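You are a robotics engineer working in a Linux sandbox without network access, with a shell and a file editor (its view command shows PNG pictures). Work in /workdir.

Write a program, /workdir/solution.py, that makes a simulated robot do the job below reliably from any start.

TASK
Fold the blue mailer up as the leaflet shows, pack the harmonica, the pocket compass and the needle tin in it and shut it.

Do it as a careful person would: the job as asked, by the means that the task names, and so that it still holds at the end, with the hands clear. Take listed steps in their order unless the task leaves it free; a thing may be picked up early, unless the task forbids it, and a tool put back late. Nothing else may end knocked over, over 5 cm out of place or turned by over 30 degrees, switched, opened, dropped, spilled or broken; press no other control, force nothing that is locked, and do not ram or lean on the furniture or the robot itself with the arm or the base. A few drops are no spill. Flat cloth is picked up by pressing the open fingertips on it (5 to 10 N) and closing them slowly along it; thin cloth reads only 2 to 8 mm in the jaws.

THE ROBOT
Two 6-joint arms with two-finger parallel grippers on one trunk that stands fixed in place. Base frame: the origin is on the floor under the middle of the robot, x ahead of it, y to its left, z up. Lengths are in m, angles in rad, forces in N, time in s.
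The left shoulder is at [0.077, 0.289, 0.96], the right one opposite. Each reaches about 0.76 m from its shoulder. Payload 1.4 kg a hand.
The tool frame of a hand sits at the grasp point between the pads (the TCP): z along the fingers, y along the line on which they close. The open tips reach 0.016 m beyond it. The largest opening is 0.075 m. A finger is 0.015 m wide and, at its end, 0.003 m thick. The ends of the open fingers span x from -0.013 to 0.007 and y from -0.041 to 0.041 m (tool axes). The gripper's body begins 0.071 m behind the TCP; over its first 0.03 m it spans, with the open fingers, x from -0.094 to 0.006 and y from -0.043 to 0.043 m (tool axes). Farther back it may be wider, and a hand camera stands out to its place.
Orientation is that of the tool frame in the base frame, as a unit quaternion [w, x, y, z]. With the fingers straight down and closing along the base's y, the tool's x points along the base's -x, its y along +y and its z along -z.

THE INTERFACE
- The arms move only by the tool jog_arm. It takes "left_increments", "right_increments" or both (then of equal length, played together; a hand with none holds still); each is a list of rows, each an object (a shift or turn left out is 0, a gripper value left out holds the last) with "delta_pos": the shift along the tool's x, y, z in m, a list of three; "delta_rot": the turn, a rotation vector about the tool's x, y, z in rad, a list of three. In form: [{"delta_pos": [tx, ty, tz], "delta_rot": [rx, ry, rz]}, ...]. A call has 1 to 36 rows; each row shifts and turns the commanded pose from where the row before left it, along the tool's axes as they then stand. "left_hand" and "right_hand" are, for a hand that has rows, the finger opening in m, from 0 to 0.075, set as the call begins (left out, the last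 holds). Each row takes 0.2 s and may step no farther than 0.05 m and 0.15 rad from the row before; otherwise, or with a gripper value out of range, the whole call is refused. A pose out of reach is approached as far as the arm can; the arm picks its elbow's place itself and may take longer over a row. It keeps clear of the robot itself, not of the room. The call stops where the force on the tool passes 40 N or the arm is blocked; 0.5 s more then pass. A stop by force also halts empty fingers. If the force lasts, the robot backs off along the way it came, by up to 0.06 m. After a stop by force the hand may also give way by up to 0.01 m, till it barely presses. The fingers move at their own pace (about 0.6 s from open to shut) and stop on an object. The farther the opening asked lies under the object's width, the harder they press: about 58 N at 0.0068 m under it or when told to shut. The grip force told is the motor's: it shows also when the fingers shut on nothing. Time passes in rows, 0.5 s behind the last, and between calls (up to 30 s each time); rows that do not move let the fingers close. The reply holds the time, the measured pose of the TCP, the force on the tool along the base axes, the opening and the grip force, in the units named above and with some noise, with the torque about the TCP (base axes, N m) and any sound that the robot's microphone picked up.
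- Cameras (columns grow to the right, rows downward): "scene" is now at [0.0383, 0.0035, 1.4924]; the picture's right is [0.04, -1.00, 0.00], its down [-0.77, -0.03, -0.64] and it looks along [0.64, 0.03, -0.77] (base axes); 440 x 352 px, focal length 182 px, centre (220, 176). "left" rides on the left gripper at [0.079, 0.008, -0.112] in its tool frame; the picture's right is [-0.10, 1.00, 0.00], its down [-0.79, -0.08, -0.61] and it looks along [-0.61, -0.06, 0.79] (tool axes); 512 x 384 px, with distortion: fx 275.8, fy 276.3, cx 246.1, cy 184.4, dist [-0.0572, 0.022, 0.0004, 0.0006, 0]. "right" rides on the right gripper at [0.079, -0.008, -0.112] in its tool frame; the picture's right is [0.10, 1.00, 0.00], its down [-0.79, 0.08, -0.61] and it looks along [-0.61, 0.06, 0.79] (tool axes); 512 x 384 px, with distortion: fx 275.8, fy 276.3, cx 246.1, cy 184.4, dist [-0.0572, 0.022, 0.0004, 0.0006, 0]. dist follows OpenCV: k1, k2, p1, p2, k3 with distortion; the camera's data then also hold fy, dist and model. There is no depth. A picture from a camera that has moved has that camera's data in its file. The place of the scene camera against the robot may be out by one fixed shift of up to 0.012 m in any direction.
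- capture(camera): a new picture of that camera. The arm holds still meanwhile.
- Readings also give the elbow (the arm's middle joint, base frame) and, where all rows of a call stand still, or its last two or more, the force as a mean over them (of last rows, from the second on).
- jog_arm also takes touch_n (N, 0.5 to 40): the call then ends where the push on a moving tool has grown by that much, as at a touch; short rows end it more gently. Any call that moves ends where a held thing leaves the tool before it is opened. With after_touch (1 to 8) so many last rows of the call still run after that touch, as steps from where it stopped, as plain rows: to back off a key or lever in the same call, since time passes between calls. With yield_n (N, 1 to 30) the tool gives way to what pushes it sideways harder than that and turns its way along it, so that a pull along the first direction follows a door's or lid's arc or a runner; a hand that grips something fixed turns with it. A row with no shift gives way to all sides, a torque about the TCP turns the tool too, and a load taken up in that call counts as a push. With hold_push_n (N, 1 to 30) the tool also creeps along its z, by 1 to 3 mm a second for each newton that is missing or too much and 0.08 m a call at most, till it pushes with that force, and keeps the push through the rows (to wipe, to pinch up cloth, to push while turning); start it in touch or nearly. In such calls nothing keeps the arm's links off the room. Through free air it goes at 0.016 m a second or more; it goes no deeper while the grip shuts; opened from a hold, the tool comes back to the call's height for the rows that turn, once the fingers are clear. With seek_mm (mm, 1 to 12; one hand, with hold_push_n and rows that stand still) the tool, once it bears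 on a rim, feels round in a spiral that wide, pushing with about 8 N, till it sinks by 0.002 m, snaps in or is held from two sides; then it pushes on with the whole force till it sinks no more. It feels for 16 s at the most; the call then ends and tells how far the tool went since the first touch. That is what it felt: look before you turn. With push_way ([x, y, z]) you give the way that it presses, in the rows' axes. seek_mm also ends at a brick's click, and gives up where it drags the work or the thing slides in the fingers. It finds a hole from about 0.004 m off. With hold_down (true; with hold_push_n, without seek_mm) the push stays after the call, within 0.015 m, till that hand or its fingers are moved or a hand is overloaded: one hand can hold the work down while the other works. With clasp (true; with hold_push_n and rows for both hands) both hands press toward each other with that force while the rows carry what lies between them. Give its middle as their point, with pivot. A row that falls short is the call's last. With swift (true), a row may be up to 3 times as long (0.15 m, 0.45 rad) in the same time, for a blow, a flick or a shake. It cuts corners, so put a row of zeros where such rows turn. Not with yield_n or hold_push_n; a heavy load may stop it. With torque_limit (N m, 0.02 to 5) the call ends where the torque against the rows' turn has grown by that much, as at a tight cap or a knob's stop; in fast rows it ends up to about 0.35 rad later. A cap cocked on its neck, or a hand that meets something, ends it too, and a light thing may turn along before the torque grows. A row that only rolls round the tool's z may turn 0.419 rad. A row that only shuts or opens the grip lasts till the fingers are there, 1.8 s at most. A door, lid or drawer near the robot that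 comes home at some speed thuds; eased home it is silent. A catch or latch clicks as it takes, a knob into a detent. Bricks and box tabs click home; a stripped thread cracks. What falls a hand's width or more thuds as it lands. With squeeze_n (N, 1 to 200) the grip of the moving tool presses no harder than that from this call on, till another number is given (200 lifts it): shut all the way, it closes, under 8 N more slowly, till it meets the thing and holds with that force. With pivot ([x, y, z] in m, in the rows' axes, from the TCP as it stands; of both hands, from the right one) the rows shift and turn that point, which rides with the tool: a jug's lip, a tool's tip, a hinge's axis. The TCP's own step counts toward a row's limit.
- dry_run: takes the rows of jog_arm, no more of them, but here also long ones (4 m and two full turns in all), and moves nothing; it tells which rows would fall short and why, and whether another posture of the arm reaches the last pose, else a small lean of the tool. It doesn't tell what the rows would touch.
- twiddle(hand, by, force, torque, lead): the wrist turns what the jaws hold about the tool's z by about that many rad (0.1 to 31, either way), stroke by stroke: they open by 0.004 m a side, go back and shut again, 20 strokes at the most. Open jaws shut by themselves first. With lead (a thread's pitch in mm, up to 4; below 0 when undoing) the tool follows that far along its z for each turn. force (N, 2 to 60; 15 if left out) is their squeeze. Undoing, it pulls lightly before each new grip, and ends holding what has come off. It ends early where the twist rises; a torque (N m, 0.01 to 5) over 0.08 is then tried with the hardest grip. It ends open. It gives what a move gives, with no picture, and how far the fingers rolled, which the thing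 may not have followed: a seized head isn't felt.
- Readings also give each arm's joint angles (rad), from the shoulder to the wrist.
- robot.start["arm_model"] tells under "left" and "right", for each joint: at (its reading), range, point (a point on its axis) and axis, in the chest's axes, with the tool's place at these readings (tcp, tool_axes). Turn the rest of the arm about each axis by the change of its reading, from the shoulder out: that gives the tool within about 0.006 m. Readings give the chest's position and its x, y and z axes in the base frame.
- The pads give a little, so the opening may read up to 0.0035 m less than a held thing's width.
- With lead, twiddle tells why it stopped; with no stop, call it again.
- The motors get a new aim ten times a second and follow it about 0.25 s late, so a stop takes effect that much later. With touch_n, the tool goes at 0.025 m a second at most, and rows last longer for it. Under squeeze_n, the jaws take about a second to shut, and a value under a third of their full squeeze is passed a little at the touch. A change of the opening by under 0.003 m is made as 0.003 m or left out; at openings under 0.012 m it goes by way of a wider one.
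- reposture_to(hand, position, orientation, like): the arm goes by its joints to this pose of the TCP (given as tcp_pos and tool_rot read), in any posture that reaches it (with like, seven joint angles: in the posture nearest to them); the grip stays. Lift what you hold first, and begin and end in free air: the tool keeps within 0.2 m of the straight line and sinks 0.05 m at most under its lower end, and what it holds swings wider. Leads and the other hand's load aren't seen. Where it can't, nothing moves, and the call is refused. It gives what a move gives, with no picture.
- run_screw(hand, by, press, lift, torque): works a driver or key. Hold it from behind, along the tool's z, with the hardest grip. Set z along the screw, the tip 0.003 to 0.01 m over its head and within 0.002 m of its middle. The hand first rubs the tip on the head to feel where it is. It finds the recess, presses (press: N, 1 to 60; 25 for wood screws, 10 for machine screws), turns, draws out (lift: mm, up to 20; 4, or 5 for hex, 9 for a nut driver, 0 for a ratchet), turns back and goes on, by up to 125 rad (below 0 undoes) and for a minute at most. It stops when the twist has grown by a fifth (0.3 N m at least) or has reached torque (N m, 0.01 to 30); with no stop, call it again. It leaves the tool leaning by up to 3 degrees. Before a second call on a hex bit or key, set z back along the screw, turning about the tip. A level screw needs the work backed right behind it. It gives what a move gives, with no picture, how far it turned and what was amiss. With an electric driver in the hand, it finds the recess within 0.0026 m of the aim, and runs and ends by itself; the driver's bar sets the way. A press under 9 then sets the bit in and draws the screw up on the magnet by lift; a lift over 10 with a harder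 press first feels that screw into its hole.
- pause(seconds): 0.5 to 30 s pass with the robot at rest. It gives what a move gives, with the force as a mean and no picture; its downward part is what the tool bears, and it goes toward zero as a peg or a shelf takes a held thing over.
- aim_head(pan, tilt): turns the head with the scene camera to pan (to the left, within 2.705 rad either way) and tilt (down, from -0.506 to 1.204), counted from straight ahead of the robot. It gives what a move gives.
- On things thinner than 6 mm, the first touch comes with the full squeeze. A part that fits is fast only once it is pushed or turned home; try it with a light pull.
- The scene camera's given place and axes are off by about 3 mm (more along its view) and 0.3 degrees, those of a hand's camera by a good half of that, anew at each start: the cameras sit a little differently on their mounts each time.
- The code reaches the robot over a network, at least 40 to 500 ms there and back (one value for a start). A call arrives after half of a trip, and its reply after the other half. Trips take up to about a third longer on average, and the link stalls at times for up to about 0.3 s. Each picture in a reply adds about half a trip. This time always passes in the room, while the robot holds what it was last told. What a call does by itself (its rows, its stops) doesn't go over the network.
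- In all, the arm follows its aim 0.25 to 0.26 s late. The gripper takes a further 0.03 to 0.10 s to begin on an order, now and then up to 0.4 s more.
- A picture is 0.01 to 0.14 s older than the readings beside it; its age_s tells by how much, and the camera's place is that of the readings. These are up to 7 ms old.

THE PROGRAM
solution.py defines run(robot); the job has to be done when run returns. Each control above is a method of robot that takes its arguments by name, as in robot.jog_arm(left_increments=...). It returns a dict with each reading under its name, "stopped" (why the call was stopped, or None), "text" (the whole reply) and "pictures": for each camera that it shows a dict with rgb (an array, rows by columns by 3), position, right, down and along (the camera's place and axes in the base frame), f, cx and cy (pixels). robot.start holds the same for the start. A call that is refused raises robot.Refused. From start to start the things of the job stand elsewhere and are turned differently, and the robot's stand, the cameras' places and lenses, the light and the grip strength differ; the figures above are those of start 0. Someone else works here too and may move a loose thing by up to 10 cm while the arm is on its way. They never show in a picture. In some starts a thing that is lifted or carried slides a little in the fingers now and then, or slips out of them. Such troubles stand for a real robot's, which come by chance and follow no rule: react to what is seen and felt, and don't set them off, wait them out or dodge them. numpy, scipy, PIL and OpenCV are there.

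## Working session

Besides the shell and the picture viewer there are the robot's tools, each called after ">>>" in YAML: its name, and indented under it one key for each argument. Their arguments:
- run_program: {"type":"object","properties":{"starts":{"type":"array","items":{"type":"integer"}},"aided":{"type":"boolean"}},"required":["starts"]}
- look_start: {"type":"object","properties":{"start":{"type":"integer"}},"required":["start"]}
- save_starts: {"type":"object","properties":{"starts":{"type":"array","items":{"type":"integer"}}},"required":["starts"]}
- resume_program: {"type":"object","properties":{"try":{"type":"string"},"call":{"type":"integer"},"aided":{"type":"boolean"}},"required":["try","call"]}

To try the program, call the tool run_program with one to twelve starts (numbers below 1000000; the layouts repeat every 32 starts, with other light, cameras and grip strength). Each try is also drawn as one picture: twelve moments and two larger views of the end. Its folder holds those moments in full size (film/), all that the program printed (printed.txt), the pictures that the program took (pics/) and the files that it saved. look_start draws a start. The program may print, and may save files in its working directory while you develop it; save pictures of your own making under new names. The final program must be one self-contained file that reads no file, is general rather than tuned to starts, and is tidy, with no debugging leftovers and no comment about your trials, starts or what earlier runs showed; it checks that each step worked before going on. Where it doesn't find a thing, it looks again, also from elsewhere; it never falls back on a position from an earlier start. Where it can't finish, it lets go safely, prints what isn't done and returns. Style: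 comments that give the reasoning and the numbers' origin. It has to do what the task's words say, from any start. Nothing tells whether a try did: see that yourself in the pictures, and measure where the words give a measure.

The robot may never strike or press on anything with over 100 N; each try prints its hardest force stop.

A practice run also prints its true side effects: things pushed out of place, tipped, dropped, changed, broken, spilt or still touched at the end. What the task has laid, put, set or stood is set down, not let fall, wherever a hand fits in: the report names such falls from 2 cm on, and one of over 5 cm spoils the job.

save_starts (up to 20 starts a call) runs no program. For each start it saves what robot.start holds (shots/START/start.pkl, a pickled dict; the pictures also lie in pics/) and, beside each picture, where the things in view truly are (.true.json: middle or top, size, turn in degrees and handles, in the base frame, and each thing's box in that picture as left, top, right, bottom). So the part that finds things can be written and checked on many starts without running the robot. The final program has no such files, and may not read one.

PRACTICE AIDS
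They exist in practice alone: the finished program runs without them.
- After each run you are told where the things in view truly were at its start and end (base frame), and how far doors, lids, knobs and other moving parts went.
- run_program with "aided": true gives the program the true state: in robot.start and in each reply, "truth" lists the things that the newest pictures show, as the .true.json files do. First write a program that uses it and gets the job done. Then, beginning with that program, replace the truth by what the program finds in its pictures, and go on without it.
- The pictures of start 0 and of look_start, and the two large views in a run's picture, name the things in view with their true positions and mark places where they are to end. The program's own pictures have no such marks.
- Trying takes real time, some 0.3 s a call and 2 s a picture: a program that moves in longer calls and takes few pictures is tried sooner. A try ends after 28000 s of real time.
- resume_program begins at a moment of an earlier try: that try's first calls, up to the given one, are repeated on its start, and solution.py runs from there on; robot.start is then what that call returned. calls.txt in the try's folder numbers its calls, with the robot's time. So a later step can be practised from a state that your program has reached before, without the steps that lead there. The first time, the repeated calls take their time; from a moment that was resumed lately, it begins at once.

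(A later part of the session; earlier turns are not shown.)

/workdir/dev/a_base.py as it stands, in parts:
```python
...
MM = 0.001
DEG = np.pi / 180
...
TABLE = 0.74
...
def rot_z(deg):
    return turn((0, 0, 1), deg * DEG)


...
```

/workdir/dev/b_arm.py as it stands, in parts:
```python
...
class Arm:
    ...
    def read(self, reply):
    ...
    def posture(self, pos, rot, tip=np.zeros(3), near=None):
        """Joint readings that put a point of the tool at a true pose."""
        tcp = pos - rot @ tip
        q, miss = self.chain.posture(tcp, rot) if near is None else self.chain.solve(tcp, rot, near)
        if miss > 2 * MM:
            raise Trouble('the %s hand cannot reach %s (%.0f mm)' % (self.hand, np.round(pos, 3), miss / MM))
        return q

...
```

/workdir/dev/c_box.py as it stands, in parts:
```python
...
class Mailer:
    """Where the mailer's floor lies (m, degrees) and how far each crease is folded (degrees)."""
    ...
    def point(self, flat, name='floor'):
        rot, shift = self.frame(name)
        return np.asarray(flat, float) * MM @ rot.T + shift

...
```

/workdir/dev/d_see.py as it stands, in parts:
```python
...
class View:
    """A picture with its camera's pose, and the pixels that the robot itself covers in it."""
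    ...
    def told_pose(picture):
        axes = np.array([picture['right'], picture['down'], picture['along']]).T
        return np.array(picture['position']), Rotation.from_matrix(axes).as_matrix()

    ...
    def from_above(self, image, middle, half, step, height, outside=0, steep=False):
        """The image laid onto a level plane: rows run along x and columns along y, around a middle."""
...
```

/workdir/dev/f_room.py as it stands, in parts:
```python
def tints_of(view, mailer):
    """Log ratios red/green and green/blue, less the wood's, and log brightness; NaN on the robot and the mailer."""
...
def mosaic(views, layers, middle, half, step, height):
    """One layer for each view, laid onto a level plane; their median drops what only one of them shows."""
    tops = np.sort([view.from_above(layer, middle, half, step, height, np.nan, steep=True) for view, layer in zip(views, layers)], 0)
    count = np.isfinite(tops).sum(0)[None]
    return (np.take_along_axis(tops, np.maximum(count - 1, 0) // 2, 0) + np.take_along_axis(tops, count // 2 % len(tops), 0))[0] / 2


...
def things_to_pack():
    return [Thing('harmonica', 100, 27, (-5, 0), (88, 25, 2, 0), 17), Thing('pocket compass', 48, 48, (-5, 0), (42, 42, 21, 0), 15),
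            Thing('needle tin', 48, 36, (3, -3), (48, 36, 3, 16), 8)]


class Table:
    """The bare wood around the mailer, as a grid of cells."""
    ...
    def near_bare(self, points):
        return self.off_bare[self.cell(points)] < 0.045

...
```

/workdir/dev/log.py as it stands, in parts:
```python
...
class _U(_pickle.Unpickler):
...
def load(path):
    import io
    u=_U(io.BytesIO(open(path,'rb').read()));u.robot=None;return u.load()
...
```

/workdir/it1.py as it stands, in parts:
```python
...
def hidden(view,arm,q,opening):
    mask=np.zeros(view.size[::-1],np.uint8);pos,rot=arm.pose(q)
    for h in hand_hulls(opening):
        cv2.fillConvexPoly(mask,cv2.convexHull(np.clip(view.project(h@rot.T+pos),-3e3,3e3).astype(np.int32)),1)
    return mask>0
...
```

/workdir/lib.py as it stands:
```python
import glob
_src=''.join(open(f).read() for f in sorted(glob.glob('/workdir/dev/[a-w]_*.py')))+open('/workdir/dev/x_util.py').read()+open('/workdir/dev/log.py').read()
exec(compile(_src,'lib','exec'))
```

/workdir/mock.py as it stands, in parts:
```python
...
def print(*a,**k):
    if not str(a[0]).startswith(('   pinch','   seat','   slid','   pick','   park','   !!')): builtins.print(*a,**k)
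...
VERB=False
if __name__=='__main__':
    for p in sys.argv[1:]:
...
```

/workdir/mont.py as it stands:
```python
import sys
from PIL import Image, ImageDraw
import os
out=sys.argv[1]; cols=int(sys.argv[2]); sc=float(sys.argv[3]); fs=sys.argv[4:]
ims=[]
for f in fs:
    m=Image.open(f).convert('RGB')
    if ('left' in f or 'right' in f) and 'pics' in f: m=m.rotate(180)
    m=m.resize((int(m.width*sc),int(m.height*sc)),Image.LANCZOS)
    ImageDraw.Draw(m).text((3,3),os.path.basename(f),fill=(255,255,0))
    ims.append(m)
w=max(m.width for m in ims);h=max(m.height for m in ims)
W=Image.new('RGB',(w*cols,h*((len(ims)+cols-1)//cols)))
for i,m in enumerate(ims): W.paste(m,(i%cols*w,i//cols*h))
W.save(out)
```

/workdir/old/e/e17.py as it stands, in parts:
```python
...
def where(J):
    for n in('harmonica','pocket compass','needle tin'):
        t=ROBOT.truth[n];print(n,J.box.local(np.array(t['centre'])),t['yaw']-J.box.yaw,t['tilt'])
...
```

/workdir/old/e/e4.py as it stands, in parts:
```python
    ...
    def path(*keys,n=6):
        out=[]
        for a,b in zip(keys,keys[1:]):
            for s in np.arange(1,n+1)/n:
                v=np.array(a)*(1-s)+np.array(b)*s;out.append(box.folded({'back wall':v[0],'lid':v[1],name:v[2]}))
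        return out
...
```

View /workdir/v/a.png

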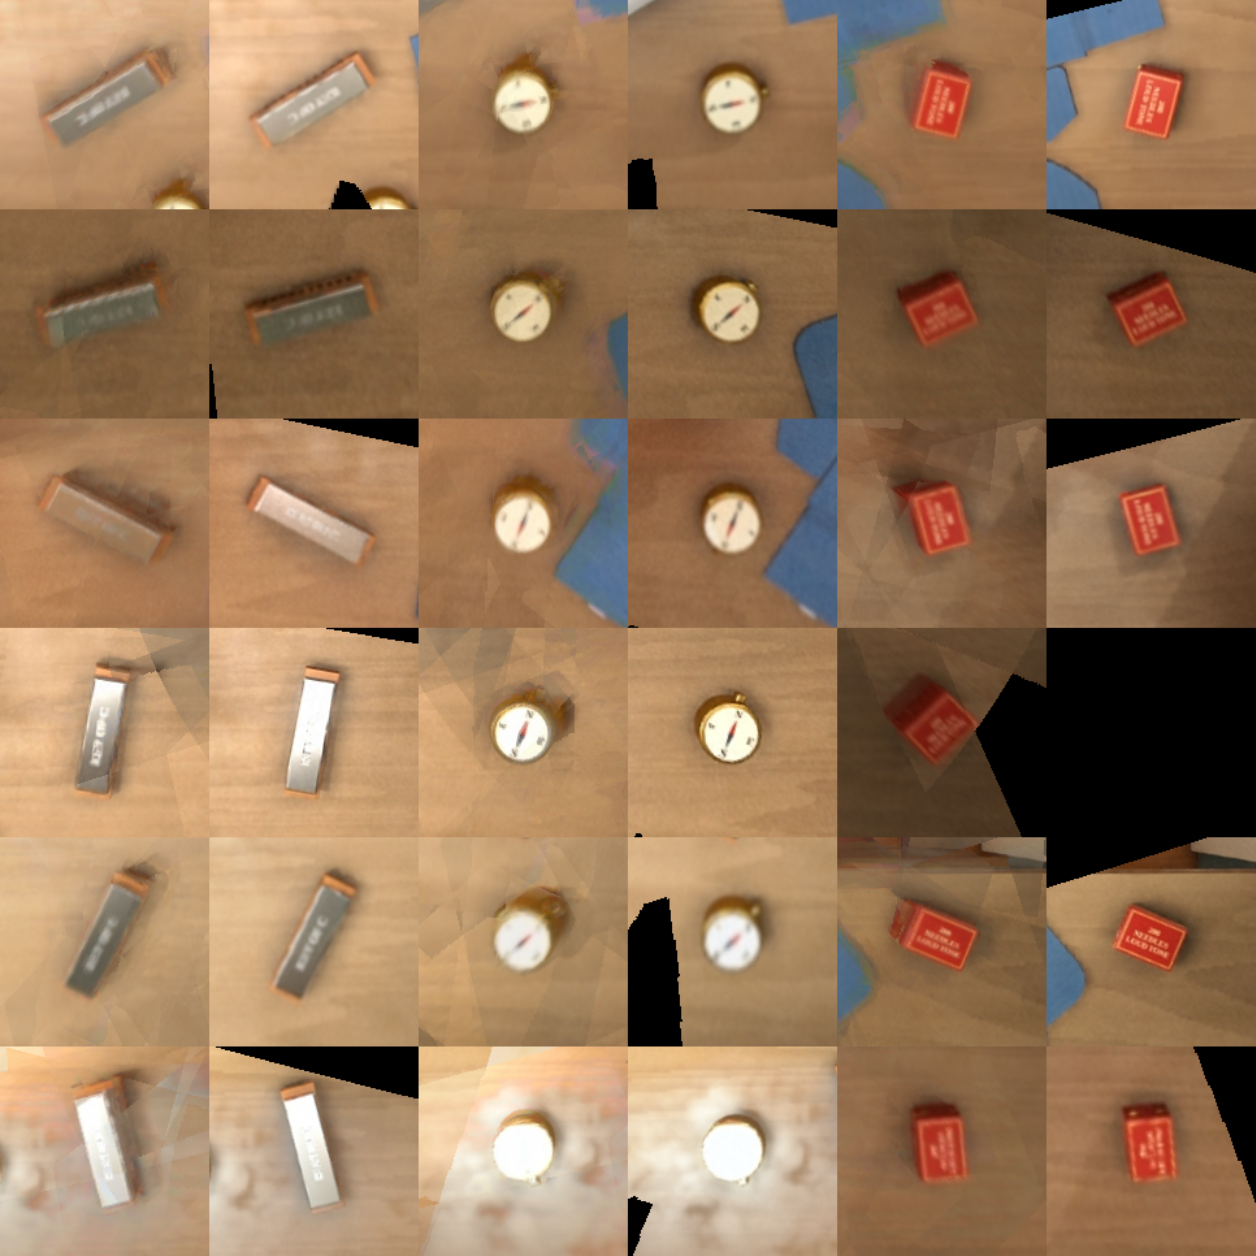

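```bash
cd /workdir; cat > det.py <<'E'
exec(open('lib.py').read())
import sys,time,warnings
warnings.simplefilter('ignore')
P=dict(e0=0.012,w=(2.5,1.5,1),sig=0.6,band=1.0,quiet=1.0)
def edges_of(view, tint, middle, half, step, height):
    top = view.from_above(tint, middle, half, step, height, (np.nan,)*3, steep=True) * np.float32(P['w'])
    dx, dy = (cv2.Sobel(top, -1, *order) / 8 for order in ((0, 1), (1, 0)))
    z = dx + 1j * dy
    e0 = 0.035 if step > 2*MM else 0.02
    return (z * z).sum(2) / ((np.abs(z) ** 2).sum(2) + e0 ** 2)
def med(tops):
    tops=np.sort(tops,0);count = np.isfinite(tops).sum(0)[None]
    return (np.take_along_axis(tops, np.maximum(count - 1, 0) // 2, 0) + np.take_along_axis(tops, count // 2 % len(tops), 0))[0] / 2
def maps(self, views, tints, middle, half, step, yaws, floor=TABLE):
    size = int((self.patch[0] / 2 + 28) * MM / step) + 1
    half = np.round(np.array(half) / step) * step
    top = mosaic(views, [t @ self.tint for t in tints], middle, half + size * step, step, floor + self.level)
    top = np.clip(np.nan_to_num(top), -0.3, 1.5).astype(np.float32)
    E=np.array([edges_of(v,t,middle,half+size*step,step,floor+0.016) for v,t in zip(views,tints)])
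    E=np.nan_to_num(np.nanmean(E,0)) if P.get('mean',1) else np.nan_to_num(med(E.real)+1j*med(E.imag))
    Er,Ei,Ea=(np.ascontiguousarray(a,np.float32) for a in (E.real,E.imag,np.abs(E)))
    grid = np.moveaxis(np.mgrid[-size:size + 1, -size:size + 1], 0, 2) * step / MM
    slant = (middle - views[0].pos[:2]) / (views[0].pos[2] - floor) * (len(views) == 1) * self.patch[3] / 2
    corner, radius = np.array(self.patch[:2]) / 2, self.patch[2]
    out=[]
    F=lambda im,k:cv2.filter2D(im,-1,k.astype(np.float32))[size:-size,size:-size]
    for yaw in [0] if self.round else yaws:
        local = np.array([grid + s * slant for s in (0, -1, -0.5, 0.5, 1)]) @ rot_z(yaw)[:2, :2]
        beyond = np.abs(local) - corner + radius
        d = (np.linalg.norm(np.maximum(beyond, 0), axis=3) + np.minimum(beyond.max(3), 0)) - radius
        outside=d.min(0)
        within = np.clip(0.5 - outside * MM / step, 0, 1)
        sixth = np.round(np.arctan2(local[0, ..., 1] / corner[1], local[0, ..., 0] / corner[0]) / (60 * DEG)) % 6
        face, rim = ([F(top, part / part.sum()) for part in (area * (sixth == k) for k in range(6))] for area in (within, (1 - within) * (outside < 8)))
        colour = (np.min(face, 0) - np.max(rim, 0) + np.mean(face, 0) - np.mean(rim, 0)) / 2
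        gx,gy=np.gradient(d[0]);n=(gx+1j*gy)**2;n/=np.abs(n)+1e-9
        band=np.exp(-0.5*(d[0]/max(1.2,0.6*step/MM))**2)
        line=[F(Er,n.real*b/b.sum())+F(Ei,n.imag*b/b.sum()) for b in (band*(sixth==k) for k in range(6))]
        line=(np.min(line,0)+np.mean(line,0))/2
        ring=(outside>16)&(outside<27)
        quiet=F(Ea,ring/ring.sum())
        out.append([colour,line,quiet])
    places = middle - half + np.moveaxis(np.indices(colour.shape), 0, 2) * step
    return np.array(out),places
def report(M,places,ok,truth,tag):
    near=np.linalg.norm(places-truth,axis=2)
    s=tag
    for nm,S in (('col',M[:,0]),('line',M[:,1]),('sum',COMB(M))):
        S1=S.max(0);t=S1[near<0.009].max();Sf=np.where((near>0.03)&ok,S1,-9);f=Sf.max()
        s+=' | %s %.2f/%.2f%s'%(nm,t,f,'!' if f>t-0.1 else ' ')
    i=np.unravel_index(Sf.argmax(),Sf.shape);k=S[:,i[0],i[1]].argmax()
    j=np.unravel_index(np.where(near<0.009,S1,-9).argmax(),S1.shape);kk=S[:,j[0],j[1]].argmax()
    print(s,'true',M[kk,:,j[0],j[1]].round(2).tolist(),'false at',(places[i]*1e3).round(),M[k,:,i[0],i[1]].round(2).tolist())
COMB=lambda M:0.5*np.clip(M[:,0],-1,0.8)+M[:,1]-0.7*M[:,2]
if __name__=='__main__':
  np.set_printoptions(precision=2)
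  if sys.argv[1]=='f':
    for p in sys.argv[2:]:
        d=load(p);V=d['views'];T=[tints_of(v,d['box']) for v in V];table=Table(V,T,d['box'])
        for th in things_to_pack():
            if th.name not in d['truth']: continue
            M,pl=maps(th,V,T,np.array([0.5,0.0]),(0.33,0.69),3*MM,np.arange(-90,90,10))
            report(M.astype(float),pl,table.near_bare(pl),d['truth'][th.name][0],p[5:16]+' '+th.name[:4])
  else:
    for p in sys.argv[2:]:
        d=load(p);V=[d['view']];T=[tints_of(v,d['box']) for v in V];th=[t for t in things_to_pack() if t.name==d['name']][0]
        M,pl=maps(th,V,T,d['before'][0],0.12,3*MM,np.arange(-90,90,7.5))
        report(M.astype(float),pl,True,d['truth'][0],p[5:22]+' '+th.name[:4])
E
time python3 det.py f runs/063_start{0,2}/f0088.pk runs/068*/f0*.pk runs/067_start{5,22,24}/f0*.pk
```

```text
063_start0/ harm | col 0.63/0.35  | line 0.83/0.39  | sum 1.00/0.08  true [0.62, 0.83, 0.19] false at [665. 549.] [0.12, 0.14, 0.18]
063_start0/ pock | col 0.78/0.82! | line 0.91/0.65  | sum 1.12/0.69  true [0.75, 0.91, 0.24] false at [ 419. -618.] [0.82, 0.65, 0.51]
063_start0/ need | col 0.70/0.19  | line 0.72/0.62! | sum 0.93/0.29  true [0.68, 0.72, 0.2] false at [ 548. -222.] [-0.09, 0.47, 0.2]
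063_start2/ harm | col 0.71/0.47  | line 0.78/0.25  | sum 0.90/0.09  true [0.71, 0.74, 0.27] false at [ 536. -462.] [-0.08, 0.25, 0.18]
063_start2/ pock | col 0.73/0.21  | line 0.89/0.51  | sum 1.09/0.29  true [0.73, 0.89, 0.24] false at [536. 423.] [-0.01, 0.5, 0.29]
063_start2/ need | col 0.65/0.17  | line 0.72/0.47  | sum 0.83/0.27  true [0.61, 0.71, 0.26] false at [ 449. -135.] [-0.13, 0.47, 0.19]
068_start13 harm | col 0.70/0.52  | line 0.81/0.34  | sum 0.96/0.28  true [0.7, 0.78, 0.24] false at [830. 651.] [0.47, 0.15, 0.14]
068_start13 pock | col 0.90/0.81! | line 0.91/0.60  | sum 1.16/0.60  true [0.79, 0.91, 0.21] false at [ 428. -501.] [0.81, 0.55, 0.5]
068_start13 need | col 0.52/0.29  | line 0.66/0.61! | sum 0.67/0.31  true [0.47, 0.64, 0.29] false at [ 464. -174.] [-0.04, 0.45, 0.17]
068_start22 harm | col 0.47/0.45! | line 0.76/0.42  | sum 0.83/0.12  true [0.47, 0.76, 0.23] false at [ 578. -531.] [0.28, 0.24, 0.36]
068_start22 pock | col 0.75/0.65  | line 0.91/0.82! | sum 1.06/0.82  true [0.75, 0.9, 0.31] false at [ 476. -618.] [0.65, 0.82, 0.47]
068_start22 need | col 0.50/0.24  | line 0.80/0.67  | sum 0.86/0.30  true [0.47, 0.8, 0.26] false at [ 473. -618.] [0.11, 0.58, 0.48]
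068_start24 harm | col 0.42/0.34! | line 0.67/0.44  | sum 0.66/0.06  true [0.42, 0.66, 0.3] false at [ 413. -588.] [0.01, 0.44, 0.56]
068_start24 pock | col 0.48/0.26  | line 0.81/0.48  | sum 0.77/0.20  true [0.46, 0.81, 0.39] false at [ 431. -609.] [0.19, 0.48, 0.53]
068_start24 need | col 0.48/0.15  | line 0.61/0.56! | sum 0.62/0.14  true [0.36, 0.61, 0.23] false at [ 428. -372.] [-0.06, 0.44, 0.37]
068_start5/ harm | col 0.38/0.37! | line 0.64/0.39  | sum 0.65/0.06  true [0.38, 0.63, 0.25] false at [ 485. -558.] [0.05, 0.19, 0.21]
068_start5/ pock | col 0.83/0.19  | line 0.93/0.45  | sum 1.12/0.17  true [0.81, 0.93, 0.31] false at [371. 354.] [-0.16, 0.45, 0.29]
068_start5/ need | col 0.68/0.20  | line 0.78/0.47  | sum 0.92/0.22  true [0.68, 0.75, 0.25] false at [ 545. -201.] [-0.16, 0.47, 0.25]
067_start5/ harm | col 0.36/0.37! | line 0.64/0.34  | sum 0.65/0.08  true [0.36, 0.64, 0.24] false at [ 485. -555.] [0.02, 0.21, 0.2]
067_start5/ pock | col 0.87/0.19  | line 0.92/0.46  | sum 1.10/0.18  true [0.87, 0.92, 0.31] false at [371. 354.] [-0.14, 0.46, 0.3]
067_start5/ need | col 0.65/0.19  | line 0.80/0.49  | sum 0.90/0.21  true [0.64, 0.76, 0.26] false at [ 548. -201.] [-0.13, 0.49, 0.3]
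067_start22 harm | col 0.46/0.45! | line 0.76/0.36  | sum 0.84/0.12  true [0.46, 0.76, 0.23] false at [ 578. -531.] [0.14, 0.32, 0.39]
067_start22 pock | col 0.73/0.64! | line 0.92/0.83! | sum 1.07/0.77  true [0.73, 0.92, 0.32] false at [ 476. -618.] [0.64, 0.79, 0.48]
067_start22 need | col 0.47/0.22  | line 0.79/0.61  | sum 0.84/0.31  true [0.43, 0.79, 0.25] false at [ 473. -618.] [0.12, 0.59, 0.48]
067_start24 harm | col 0.38/0.31! | line 0.68/0.42  | sum 0.65/0.05  true [0.34, 0.68, 0.29] false at [260. 438.] [0.2, 0.17, 0.32]
067_start24 pock | col 0.47/0.41! | line 0.84/0.42  | sum 0.79/0.20  true [0.44, 0.84, 0.38] false at [ 431. -615.] [0.32, 0.42, 0.55]
067_start24 need | col 0.52/0.14  | line 0.63/0.55! | sum 0.65/0.13  true [0.38, 0.63, 0.25] false at [ 428. -375.] [-0.03, 0.41, 0.37]
real	1m25.669s
user	1m24.973s
sys	0m1.211s
```

```bash
cd /workdir; time python3 det.py s runs/063*/s0*.pk runs/068*/s0*.pk runs/070*/s0*.pk
```

```text
063_start0/s0092. harm | col 0.57/0.13  | line 0.76/0.17  | sum 0.78/0.00  true [0.51, 0.76, 0.33] false at [ 383. -164.] [-0.0, -0.0, -0.0]
063_start0/s0109. harm | col 0.96/0.17  | line 0.85/0.14  | sum 1.01/0.00  true [0.96, 0.85, 0.34] false at [ 470. -420.] [-0.0, -0.0, -0.0]
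063_start0/s0113. pock | col 0.57/0.09  | line 0.90/0.10  | sum 0.78/0.00  true [0.57, 0.9, 0.58] false at [ 477. -102.] [0.0, 0.0, -0.0]
063_start0/s0130. pock | col 0.74/0.08  | line 0.90/0.24  | sum 0.91/0.00  true [0.74, 0.85, 0.45] false at [ 460. -334.] [0.0, 0.0, 0.0]
063_start0/s0135. need | col 1.01/0.02  | line 0.78/0.25  | sum 1.00/0.00  true [1.01, 0.78, 0.26] false at [547. 234.] [-0.01, 0.05, 0.07]
063_start0/s0153. need | col 0.92/0.01  | line 0.74/0.18  | sum 0.89/0.00  true [0.92, 0.74, 0.36] false at [463. 150.] [-0.0, 0.0, -0.0]
063_start13/s0089 harm | col 0.59/0.23  | line 0.81/0.21  | sum 0.88/0.07  true [0.59, 0.81, 0.31] false at [ 346. -412.] [0.23, 0.09, 0.21]
063_start13/s0104 harm | col 0.59/0.14  | line 0.79/0.40  | sum 0.88/0.00  true [0.59, 0.79, 0.3] false at [ 306. -321.] [0.0, 0.0, -0.0]
063_start13/s0108 pock | col 0.74/0.02  | line 0.86/0.11  | sum 0.97/0.00  true [0.74, 0.86, 0.37] false at [ 371. -270.] [-0.0, 0.0, -0.0]
063_start13/s0126 pock | col 0.73/0.05  | line 0.86/0.08  | sum 0.87/0.00  true [0.72, 0.86, 0.49] false at [ 460. -268.] [-0.0, 0.0, 0.0]
063_start2/s0093. harm | col 0.38/0.03  | line 0.63/0.18  | sum 0.55/0.00  true [0.34, 0.61, 0.33] false at [507. -77.] [-0.0, -0.0, -0.0]
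063_start2/s0110. harm | col 0.67/0.04  | line 0.74/0.18  | sum 0.84/0.00  true [0.67, 0.74, 0.33] false at [ 476. -256.] [0.0, -0.0, -0.0]
063_start2/s0115. pock | col 0.72/0.06  | line 0.89/0.10  | sum 0.89/0.00  true [0.67, 0.89, 0.48] false at [572. -15.] [0.0, -0.0, 0.0]
063_start2/s0136. pock | col 0.60/0.11  | line 0.87/0.23  | sum 0.83/-0.00  true [0.6, 0.87, 0.48] false at [ 450. -440.] [-0.0, -0.0, 0.0]
063_start24/s0087 harm | col 0.26/0.32! | line 0.55/0.15  | sum 0.43/0.07  true [0.14, 0.55, 0.27] false at [ 385. -389.] [0.31, 0.09, 0.25]
063_start24/s0108 harm | col 0.25/0.29! | line 0.54/0.20  | sum 0.34/0.04  true [0.16, 0.54, 0.4] false at [ 497. -473.] [0.01, 0.12, 0.13]
063_start24/s0113 pock | col 0.27/0.17! | line 0.79/0.37  | sum 0.62/0.13  true [0.27, 0.79, 0.44] false at [ 383. -392.] [0.17, 0.37, 0.47]
063_start24/s0130 pock | col 0.32/0.18  | line 0.84/0.14  | sum 0.73/-0.00  true [0.32, 0.84, 0.38] false at [ 360. -415.] [-0.0, 0.0, -0.0]
068_start13/s0090 harm | col 0.62/0.10  | line 0.78/0.18  | sum 0.88/0.00  true [0.62, 0.78, 0.29] false at [ 544. -337.] [-0.04, 0.07, 0.06]
068_start13/s0106 harm | col 0.13/0.27! | line 0.22/0.16! | sum 0.15/0.09! true [0.13, 0.21, 0.18] false at [ 373. -385.] [0.27, 0.11, 0.22]
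068_start13/s0109 harm | col 0.75/0.14  | line 0.73/0.21  | sum 0.84/0.04  true [0.75, 0.73, 0.38] false at [ 300. -305.] [0.04, 0.21, 0.27]
068_start13/s0125 harm | col 0.71/0.15  | line 0.77/0.20  | sum 0.90/0.04  true [0.68, 0.77, 0.31] false at [ 300. -470.] [0.07, 0.14, 0.2]
068_start13/s0130 pock | col 0.81/0.03  | line 0.88/0.08  | sum 1.01/0.00  true [0.81, 0.88, 0.38] false at [ 350. -264.] [-0.0, -0.0, -0.0]
068_start13/s0148 pock | col 0.80/0.04  | line 0.83/0.08  | sum 0.89/0.00  true [0.79, 0.81, 0.44] false at [ 466. -286.] [0.0, -0.0, -0.0]
068_start13/s0846 harm | col 0.65/0.13  | line 0.81/0.20  | sum 0.91/0.08  true [0.62, 0.81, 0.3] false at [ 300. -467.] [0.07, 0.16, 0.17]
068_start13/s0878 pock | col 0.77/0.04  | line 0.90/0.09  | sum 0.91/0.00  true [0.7, 0.9, 0.48] false at [ 459. -276.] [0.0, 0.0, 0.0]
068_start13/s0906 need | col 0.96/0.02  | line 0.79/0.19  | sum 0.93/0.00  true [0.96, 0.78, 0.36] false at [475. 634.] [-0.0, 0.0, -0.0]
068_start13/s0925 need | col 0.98/0.02  | line 0.79/0.15  | sum 0.93/0.00  true [0.98, 0.79, 0.37] false at [428. 372.] [-0.0, 0.0, -0.0]
068_start13/s0930 need | col 1.01/0.02  | line 0.76/0.15  | sum 0.92/0.00  true [0.99, 0.76, 0.35] false at [403. 377.] [-0.0, -0.0, -0.0]
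068_start22/s0094 harm | col 0.56/0.10  | line 0.76/0.17  | sum 0.82/0.04  true [0.56, 0.76, 0.31] false at [ 621. -247.] [-0.04, 0.11, 0.08]
068_start22/s0112 harm | col 0.52/0.10  | line 0.34/0.14  | sum 0.49/0.08  true [0.52, 0.33, 0.14] false at [ 621. -247.] [0.05, 0.12, 0.08]
068_start22/s0117 harm | col 0.52/0.09  | line 0.75/0.19  | sum 0.86/0.02  true [0.52, 0.74, 0.21] false at [ 602. -250.] [-0.12, 0.11, 0.05]
068_start22/s0134 harm | col 0.64/0.12  | line 0.78/0.27  | sum 0.83/0.00  true [0.62, 0.78, 0.37] false at [ 460. -302.] [-0.0, -0.0, -0.0]
068_start22/s0140 need | col 1.07/0.05  | line 0.76/0.15  | sum 0.91/0.01  true [1.07, 0.76, 0.36] false at [467. 243.] [0.0, 0.05, 0.06]
068_start22/s0158 need | col 1.03/0.03  | line 0.72/0.22  | sum 0.87/0.00  true [1.03, 0.72, 0.36] false at [266. 382.] [0.0, -0.0, -0.0]
068_start22/s0869 harm | col 0.38/0.13  | line 0.72/0.29  | sum 0.62/0.00  true [0.26, 0.71, 0.32] false at [ 675. -407.] [0.01, 0.04, 0.06]
068_start24/s0093 harm | col 0.25/0.34! | line 0.53/0.16  | sum 0.42/0.08  true [0.25, 0.53, 0.34] false at [ 385. -389.] [0.32, 0.09, 0.24]
068_start24/s0109 harm | col 0.22/0.29! | line 0.51/0.21  | sum 0.30/0.06  true [0.13, 0.51, 0.39] false at [ 299. -551.] [0.14, 0.11, 0.16]
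068_start24/s0114 pock | col 0.29/0.17  | line 0.80/0.36  | sum 0.64/0.11  true [0.27, 0.8, 0.43] false at [ 383. -392.] [0.15, 0.36, 0.46]
068_start24/s0132 pock | col 0.33/0.16  | line 0.85/0.14  | sum 0.76/-0.00  true [0.33, 0.85, 0.38] false at [ 378. -322.] [0.0, 0.0, 0.0]
068_start5/s0097. harm | col 1.06/0.16  | line 0.85/0.15  | sum 0.98/0.02  true [1.06, 0.85, 0.39] false at [ 525. -201.] [0.12, 0.09, 0.19]
068_start5/s0115. harm | col 0.12/0.18! | line 0.67/0.15  | sum 0.46/0.03  true [0.01, 0.67, 0.31] false at [ 540. -563.] [0.05, 0.06, 0.07]
068_start5/s0120. pock | col 0.40/0.05  | line 0.84/0.09  | sum 0.75/0.00  true [0.38, 0.84, 0.39] false at [562. -81.] [-0.0, 0.0, -0.0]
068_start5/s0140. pock | col 0.50/0.02  | line 0.83/0.13  | sum 0.75/-0.00  true [0.5, 0.83, 0.47] false at [ 475. -430.] [-0.0, -0.0, -0.0]
068_start5/s0146. need | col 1.00/0.06  | line 0.76/0.36  | sum 0.94/0.02  true [1.0, 0.76, 0.31] false at [484. 259.] [-0.02, 0.05, 0.03]
068_start5/s0161. need | col 0.92/0.03  | line 0.72/0.22  | sum 0.86/0.03  true [0.83, 0.72, 0.37] false at [480. 270.] [-0.02, 0.08, 0.06]
068_start5/s0853. harm | col 0.12/0.15! | line 0.63/0.16  | sum 0.37/0.02  true [-0.07, 0.63, 0.31] false at [ 534. -567.] [0.06, 0.08, 0.13]
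070_start13/s0832 harm | col 0.66/0.18  | line 0.82/0.19  | sum 0.93/0.05  true [0.65, 0.82, 0.31] false at [ 300. -467.] [0.13, 0.16, 0.25]
070_start13/s0862 pock | col 0.81/0.04  | line 0.84/0.06  | sum 0.86/-0.00  true [0.81, 0.8, 0.47] false at [ 462. -363.] [-0.0, -0.0, -0.0]
070_start13/s0898 need | col 1.00/0.03  | line 0.79/0.18  | sum 0.92/0.01  true [1.0, 0.79, 0.39] false at [613. 622.] [-0.01, 0.18, 0.24]
070_start13/s0919 need | col 1.05/0.02  | line 0.80/0.13  | sum 0.93/0.00  true [0.8, 0.79, 0.36] false at [446. 396.] [-0.0, 0.0, -0.0]
070_start13/s0924 need | col 0.97/0.02  | line 0.74/0.15  | sum 0.88/0.00  true [0.95, 0.74, 0.36] false at [446. 375.] [-0.0, -0.0, -0.0]
real	0m26.347s
user	0m26.431s
sys	0m0.082s
```

```bash
cd /workdir; python3 - <<'E'
exec(open('lib.py').read())
import warnings;warnings.simplefilter('ignore')
ims=[]
for p in ['runs/068_start13/s0106.pk','runs/068_start22/s0112.pk','runs/068_start24/s0109.pk']:
    d=load(p);ims.append(np.ascontiguousarray(d['view'].rgb[::-1,::-1]))
r2=[]
for p in ['runs/068_start22/f0089.pk','runs/068_start13/f0085.pk','runs/063_start0/f0088.pk']:
    d=load(p);V=d['views']
    L=[np.where(v.hidden[...,None]>0,np.nan,v.rgb.astype(np.float32)).astype(np.float32) for v in V]
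    tops=[v.from_above(l,(0.47,-0.5),(0.1915,0.2555),0.001,TABLE+0.016,(np.nan,)*3,steep=True) for v,l in zip(V,L)]
    r2.append(cv2.resize(np.nan_to_num(np.nanmedian(tops,0))[::-1,::-1].astype(np.uint8),(512,384)))
cv2.imwrite('v/a.png',np.vstack([np.hstack(ims),np.hstack(r2)])[:,:,::-1])
E
grep -n -B3 -A6 "^106 \|^10[0-9] " runs/068_start13/notes.txt | head -40; grep  "^9[0-9] \|^1[0-3][0-9] " runs/068_start22/notes.txt | head -30
```

```text
10-85 ===== clear_table
11-90 S harmonica 0.68 [ 3. -4.] -2
12-98    pick harmonica right gap 0.0
13:106 S harmonica 0.31 [24. -8.] 0
14:109 S harmonica 0.78 [ 2. -5.] 0
15-117    pick harmonica right gap 26.5
16-117    park harmonica [ 339.2 -376.4] [ 360. -380.]
17-125 S harmonica 0.79 [-1.2 -5.5] 2
18-130 S pocket compass 0.84 [ 4. -2.] 0
19-139    pick pocket compass right gap 46.9
20-139    park pocket compass [ 459.8 -174.9] [ 580. -250.]
94 S harmonica 0.64 [ 1. -4.] 2
104    pick harmonica right gap 0.0
112 S harmonica 0.55 [-1. -3.] 2
117 S harmonica 0.57 [-2. -2.] 2
127    pick harmonica right gap 26.6
127    park harmonica [ 488.  -138.9] [ 580. -410.]
134 S harmonica 0.71 [ 2.3 -3.4] -1
```

View /workdir/v/a.png

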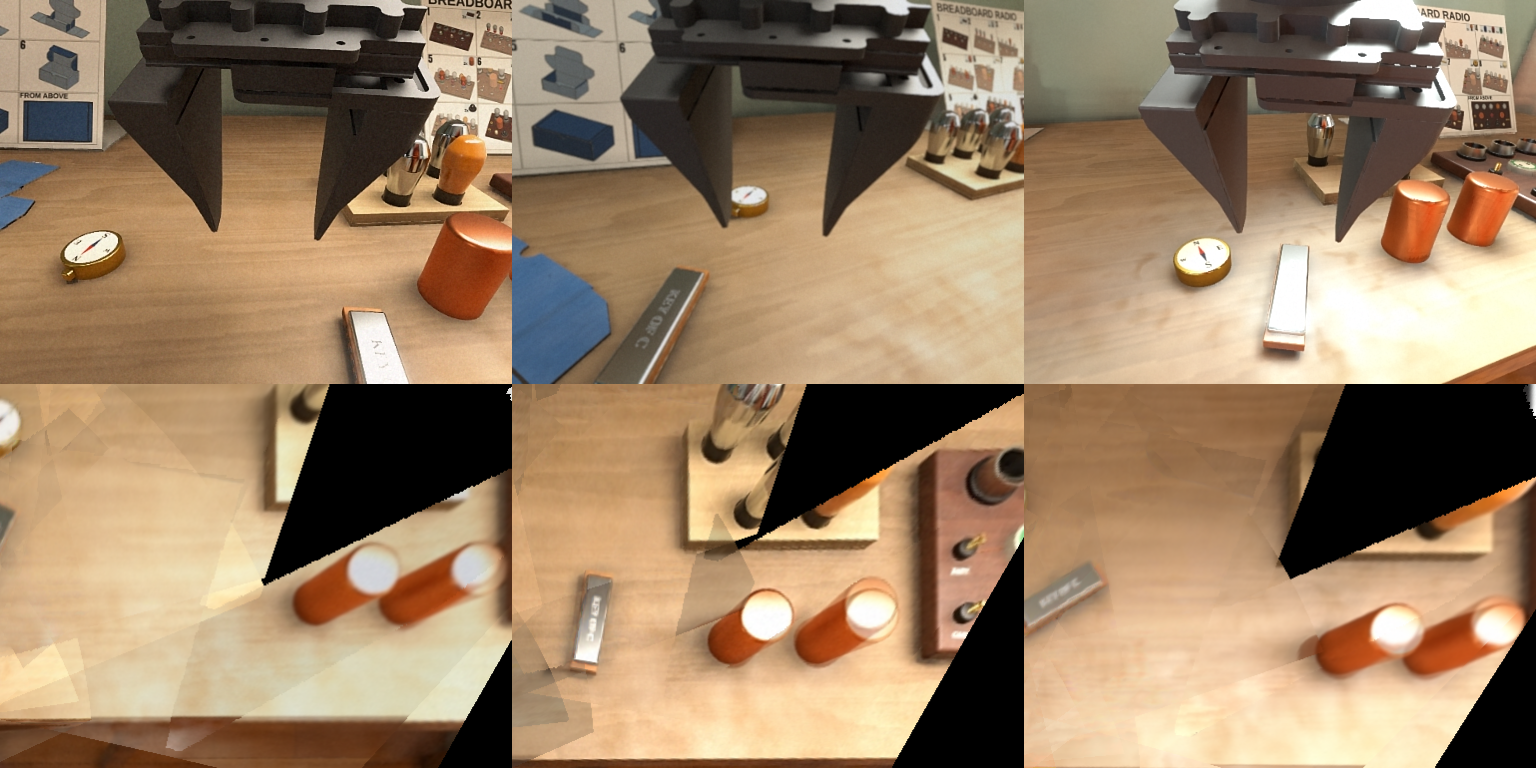

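```bash
cd /workdir; for r in 068_start13 068_start22 068_start5 068_start24 070_start13 067_start13; do echo "## $r"; sed -n '/===== pack_all/,/===== fold_wings/p' runs/$r/notes.txt | cut -c1-220 | head -40; done; grep -l "held thing" runs/*/notes.txt | head -30; grep -h "held thing" runs/0[67]*/notes.txt | cut -c1-200 | head
```

```text
## 068_start13
841 ===== pack_all
846 S harmonica 0.72 [ 0. -5.] 2
856    pick harmonica right gap 26.5
859    in hand 0.62 [ 2.2 -0.5]
873    in box harmonica 0.34410708455762323 3063
878 S pocket compass 0.78 [ 5. -2.] 0
884    pick pocket compass right gap 46.8
887    in hand 0.62 [ 1.  -0.1]
900    in box pocket compass 0.7882225823878984 3702
906 S needle tin 1.06 [1. 1.] -1
916    pick needle tin left gap 36.8
916    park needle tin [536.3 517.2] [530. 480.]
925 S needle tin 1.11 [1.8 1.5] 0
930 S needle tin 1.13 [0. 1.] 1
941    pick needle tin left gap 35.5
943    in hand 0.85 [ 0.9 -0.3]
959    in box needle tin 0.9720149253731343 2680
959 == checkpoint pack_all t None
959 ===== fold_wings
## 068_start22
866 ===== pack_all
867    >> 1107.2 heard: thud
869 S harmonica 0.40 [ 3. -5.] 0
877    pick harmonica right gap 26.6
880    in hand 0.67 [10.4 -1.1]
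894 TROUBLE the right hand cannot reach [ 0.5 -0.   0.9] (55 mm) @ posture:232<travel:1047<pack:1379<pack_all:1873<steps:2005
## 068_start5
849 ===== pack_all
853 S harmonica 0.16 [-102.  -96.] -85
865    pick harmonica right gap 26.4
867    in hand 0.40 [5.8 1.7]
872    >> 1010.5 right hand out of reach, approached as far as the arm can: row 1 (row 1: the arm would meet the robot's body; short by 0.029 m and 0.105 rad)
872    .. right ahead 155 mm 31 deg [ 2.  7.  8. 14.  3.  4.]
872 TROUBLE a row fell short @ send:344<follow:364<rest:381<rest:2033<settle:402<pack:1376<pack_all:1873<steps:2005
## 068_start24
## 070_start13
827 ===== pack_all
832 S harmonica 0.72 [ 0. -5.] 2
843    pick harmonica right gap 26.5
846    in hand 0.54 [ 4.4 -0.9]
859    in box harmonica 0.34839357429718876 2988
862 S pocket compass 0.86 [ 5. -2.] 0
873    pick pocket compass right gap 46.9
876    in hand 0.47 [14.1  0.5]
877    >> 1041.5 stopped in row 6 (right hand): the held thing left the tool; the commanded pose is now the measured one
877    .. right ahead 378 mm 6 deg [ 48. -13.  29.  -8.  18.  52.]
892    in box pocket compass 0.21992535170829744 3483
898 S needle tin 1.03 [0. 1.] -4
910    pick needle tin left gap 36.7
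910    park needle tin [545.7 521.6] [560. 480.]
919 S needle tin 1.10 [3.8 2.5] 0
924 S needle tin 1.03 [1. 0.] 2
932    pick needle tin left gap 35.4
934    in hand 0.76 [ 6.  -0.9]
950    in box needle tin 0.9752252252252253 2664
950 == checkpoint pack_all t None
950 ===== fold_wings
## 067_start13
771 ===== pack_all
776 S harmonica 0.61 [ 1. -4.] 0
787    pick harmonica right gap 26.5
790    in hand 0.75 [ 2.1 -0.7]
803    in box harmonica 0.3142857142857143 35
830    found harmonica 0.53 [332. -48.] 50
830 F ('h', array([-104.,  -93.]))
830 TROUBLE the harmonica is out of reach @ rake:1347<park:1322<pack:1364<pack_all:1875<steps:2007
runs/067_start13/notes.txt
runs/067_start22/notes.txt
runs/067_start24/notes.txt
runs/067_start5/notes.txt
runs/068_start13/notes.txt
runs/068_start22/notes.txt
runs/068_start24/notes.txt
runs/068_start5/notes.txt
runs/069_start13/notes.txt
runs/070_start13/notes.txt
646    >> 792.5 stopped in row 3 (right hand): the held thing left the tool; the commanded pose is now the measured one
651    >> 799.2 stopped in row 3 (right hand): the held thing left the tool; the commanded pose is now the measured one
758    >> 915.1 stopped in row 3 (left hand): the held thing left the tool; the commanded pose is now the measured one
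703    >> 924.2 stopped in row 3 (right hand): the held thing left the tool; the commanded pose is now the measured one
706    >> 928.7 stopped in row 3 (right hand): the held thing left the tool; the commanded pose is now the measured one
712    >> 937.6 stopped in row 2 (right hand): the held thing left the tool; the commanded pose is now the measured one
814    >> 1056.5 stopped in row 2 (left hand): the held thing left the tool; the commanded pose is now the measured one
682    >> 942.1 stopped in row 2 (right hand): the held thing left the tool; the commanded pose is now the measured one
699    >> 839.0 stopped in row 3 (right hand): the held thing left the tool; the commanded pose is now the measured one
704    >> 845.6 stopped in row 3 (right hand): the held thing left the tool; the commanded pose is now the measured one
```

```bash
cd /workdir; ls runs/068_start13/pics | tail -32 | tr '\n' ' '; echo; ls runs/068_start13 | tr '\n' ' '; echo; cat runs/068_start13/pics/$(ls runs/068_start13/pics | grep json | tail -1); grep -n capture runs/068_start13/calls.txt | tail -3; cat last.sh fm.sh
```

```text
875_scene.json 875_scene.png 876_left.json 876_left.png 877_right.json 877_right.png 880_scene.json 880_scene.png 881_left.json 881_left.png 882_right.json 882_right.png 887_right.json 887_right.png 900_right.json 900_right.png 914_right.json 914_right.png 920_right.json 920_right.png 929_right.json 929_right.png 942_right.json 942_right.png 948_left.json 948_left.png 968_left.json 968_left.png 973_left.json 973_left.png 986_left.json 986_left.png 
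calls.txt f0085.pk film film.png log.txt m0155.pk m0161.pk m0168.pk m0174.pk m0181.pk m0191.pk m0208.pk m0216.pk m0226.pk m0242.pk m0250.pk m0258.pk m0275.pk m0283.pk m0293.pk m0330.pk m0360.pk m0367.pk m0376.pk m0407.pk m0413.pk m0432.pk m0467.pk m0473.pk m0508.pk m0518.pk m0534.pk m0569.pk m0575.pk m0610.pk m0620.pk m0637.pk m0673.pk m0679.pk m0726.pk m0732.pk m0754.pk m0787.pk m0836.pk m0841.pk m0966.pk m0983.pk m1025.pk m1028.pk m1043.pk m1088.pk m1102.pk m1153.pk notes.txt pics printed.txt s0090.pk s0106.pk s0109.pk s0125.pk s0130.pk s0148.pk s0846.pk s0878.pk s0906.pk s0925.pk s0930.pk solution.py state_clear_table.txt state_fold_back.txt state_fold_front.txt state_fold_wings.txt state_left_ears.txt state_left_side.txt state_pack_all.txt state_place_blank.txt state_right_ears.txt state_right_side.txt state_shut.txt state_start_front.txt state_start_tuck.txt state_take_stock.txt state_turn_round.txt 
{"position": [0.4052, 0.4477, 0.8646], "right": [-0.2004, 0.9771, 0.0705], "down": [0.4665, 0.0319, 0.884], "along": [0.8615, 0.2101, -0.4623], "f": 275.8, "cx": 246.1, "cy": 184.4, "fy": 276.3, "dist": [-0.0572, 0.022, 0.0004, 0.0006, 0], "model": "radial", "age_s": 0.043}1151:1151 1413.8 s capture
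1152:1152 1413.9 s capture
1153:1153 1414.0 s capture
#!/bin/bash
# usage: last.sh [first] [last] [cols] [scale]
cd /workdir; d=$(ls -d runs/* | sort -V | tail -1); echo $d; python3 mont.py v/a.png ${3:-4} ${4:-0.9} $(ls $d/pics/*png | sed -n ${1:-4},${2:-40}p)
#!/bin/bash
# usage: fm.sh cols scale indices... : montage of the last run's film frames
cd /workdir; d=$(ls -d runs/* | sort -V | tail -1); c=$1; s=$2; shift 2; f=(); all=($(ls $d/film/*)); for i in "$@"; do f+=(${all[$i]}); done; python3 mont.py v/a.png $c $s ${f[@]}
```

```bash
cd /workdir; cat > inb.py <<'E'
exec(open('det.py').read().split("if __name__")[0])
import json,io
def loadstate(path,robot=None):
    n,blob=open(path).read().split();u=_U(io.BytesIO(_zlib.decompress(_b64.b64decode(blob))));u.robot=robot;return u.load()
def picview(J,run,call):
    caps=[int(l.split()[0]) for l in open(run+'/calls.txt') if l.split()[-1]=='capture']
    return caps
def mkview(J,path):
    pic=json.load(open(path[:-4]+'.json'));pic['rgb']=cv2.imread(path)[:,:,::-1].copy()
    arm=J.left if 'left' in path else J.right;cam=J.eyes[arm]
    pos,rot=View.told_pose(pic);R=rot@cam.mount[1].T
    arm.q=arm.q_told=arm.nominal.posture(pos-R@cam.mount[0],R)[0];arm.gap=0.075
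    return View(cam,pic,[arm])
E
python3 - <<'E'
exec(open('inb.py').read())
import os
run='runs/068_start13'
L=sorted([p for p in glob.glob(run+'/pics/*.png')],key=lambda p:int(os.path.basename(p).split('_')[0]))
print([os.path.basename(p) for p in L[-40:]])
os.system('python3 mont.py v/a.png 5 0.6 '+' '.join(L[-36:-16]))
E
```

```text
['876_left.png', '877_right.png', '880_scene.png', '881_left.png', '882_right.png', '887_right.png', '900_right.png', '914_right.png', '920_right.png', '929_right.png', '942_right.png', '948_left.png', '968_left.png', '973_left.png', '986_left.png', '1002_left.png', '1008_scene.png', '1009_left.png', '1010_right.png', '1025_scene.png', '1026_left.png', '1027_right.png', '1067_scene.png', '1068_left.png', '1069_right.png', '1070_scene.png', '1071_left.png', '1072_right.png', '1085_scene.png', '1086_left.png', '1087_right.png', '1131_scene.png', '1132_left.png', '1133_right.png', '1145_scene.png', '1146_left.png', '1147_right.png', '1197_scene.png', '1198_left.png', '1199_right.png']
```

View /workdir/v/a.png

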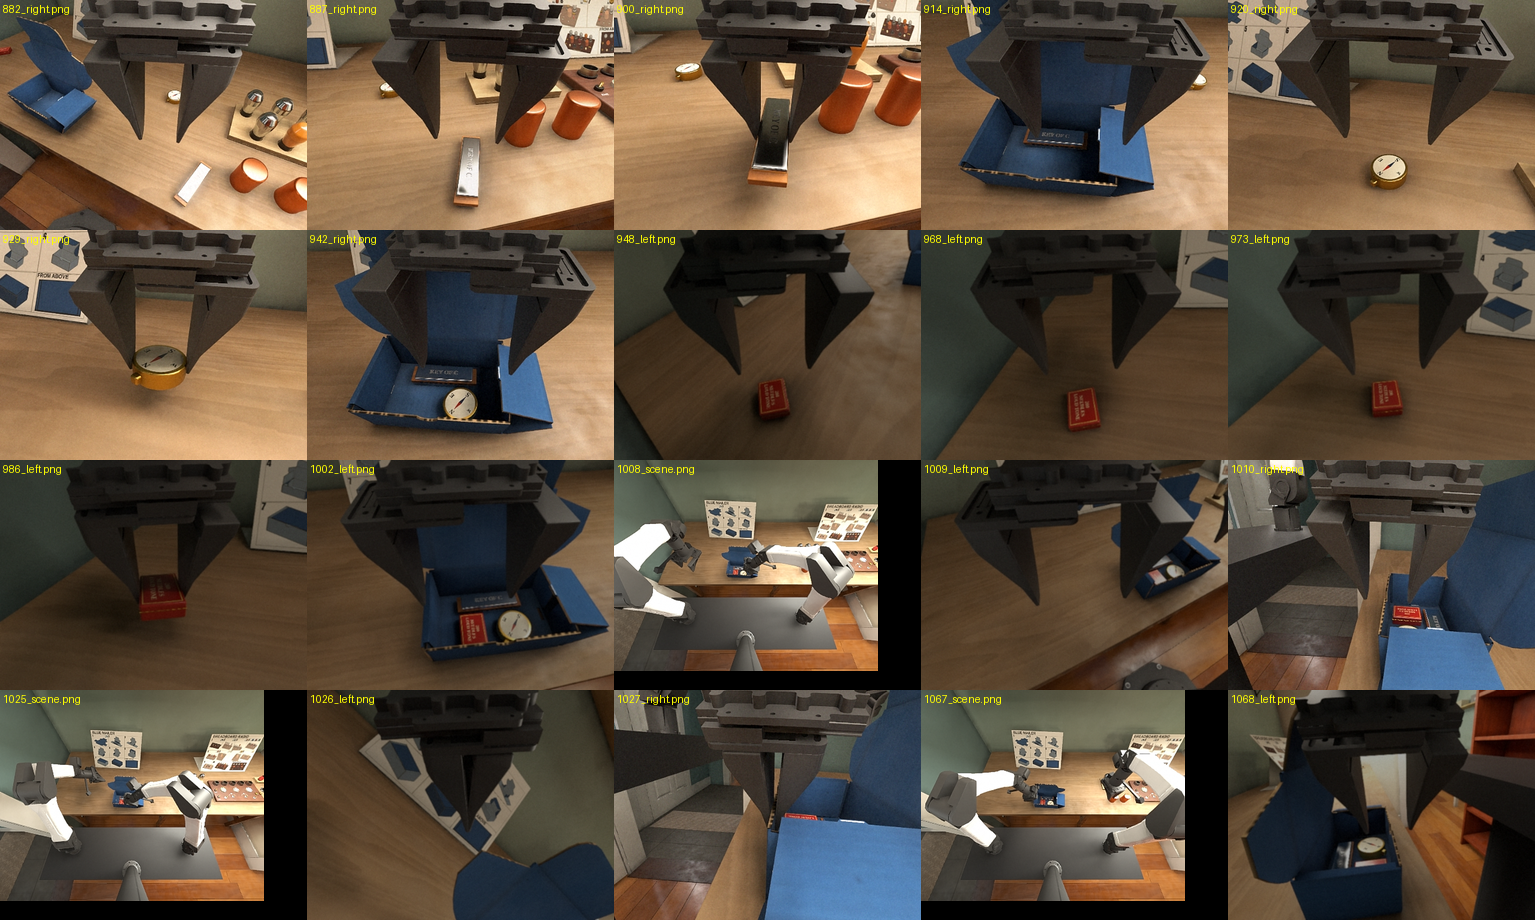

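```bash
cd /workdir; ls runs/070_start13/pics/*png | sort -V | tail -22 | xargs -n1 basename | tr '\n' ' '; python3 - <<'E'
exec(open('inb.py').read())
np.set_printoptions(precision=2)
for run,st,pics in (('runs/068_start13','state_pack_all.txt',['914_right','942_right','1002_left']),):
    J=loadstate(run+'/'+st)
    for p in pics:
        v=mkview(J,run+'/pics/'+p+'.png');T=[tints_of(v,Mailer(-9,0,0))]
        for th in things_to_pack():
            M,pl=maps(th,[v],T,J.box.point((0,0,0))[:2],(0.04,0.07),2*MM,np.arange(-90,90,7.5),floor=TABLE+0.003)
            for nm,S in (('line',M[:,1]),):
                k,i,j=np.unravel_index(S.argmax(),S.shape);print(p,th.name,nm,M[k,:,i,j],J.box.local(np.r_[pl[i,j],TABLE])[:2],np.arange(-90,90,7.5)[k])
E
```

```text
1240_right.png 1242_right.png 1244_right.png 1246_right.png 1248_right.png 1250_right.png 1252_right.png 1255_right.png 1257_right.png 1259_right.png 1261_right.png 1263_right.png 1266_right.png 1268_right.png 1270_right.png 1272_right.png 1274_right.png 1276_right.png 1278_right.png 1284_scene.png 1285_left.png 1286_right.png 914_right harmonica line [-0.67  0.38  0.58] [17.84  3.15] -90.0
914_right pocket compass line [-0.01  0.25  0.78] [-21.01 -47.44] -90.0
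914_right needle tin line [-0.3   0.35  0.79] [-18.55 -23.23] 0.0
942_right harmonica line [-0.04  0.54  0.6 ] [20.09 -0.72] -90.0
942_right pocket compass line [-0.36  0.84  0.81] [-22.03 -31.47] -90.0
942_right needle tin line [-0.34  0.47  0.81] [-26.02 -31.73] 0.0
1002_left harmonica line [-0.36  0.47  0.64] [18.09 -0.84] 82.5
1002_left pocket compass line [-0.22  0.85  0.8 ] [-24.16 -29.61] -90.0
1002_left needle tin line [0.47 0.82 0.82] [-20.14  32.78] -7.5
```

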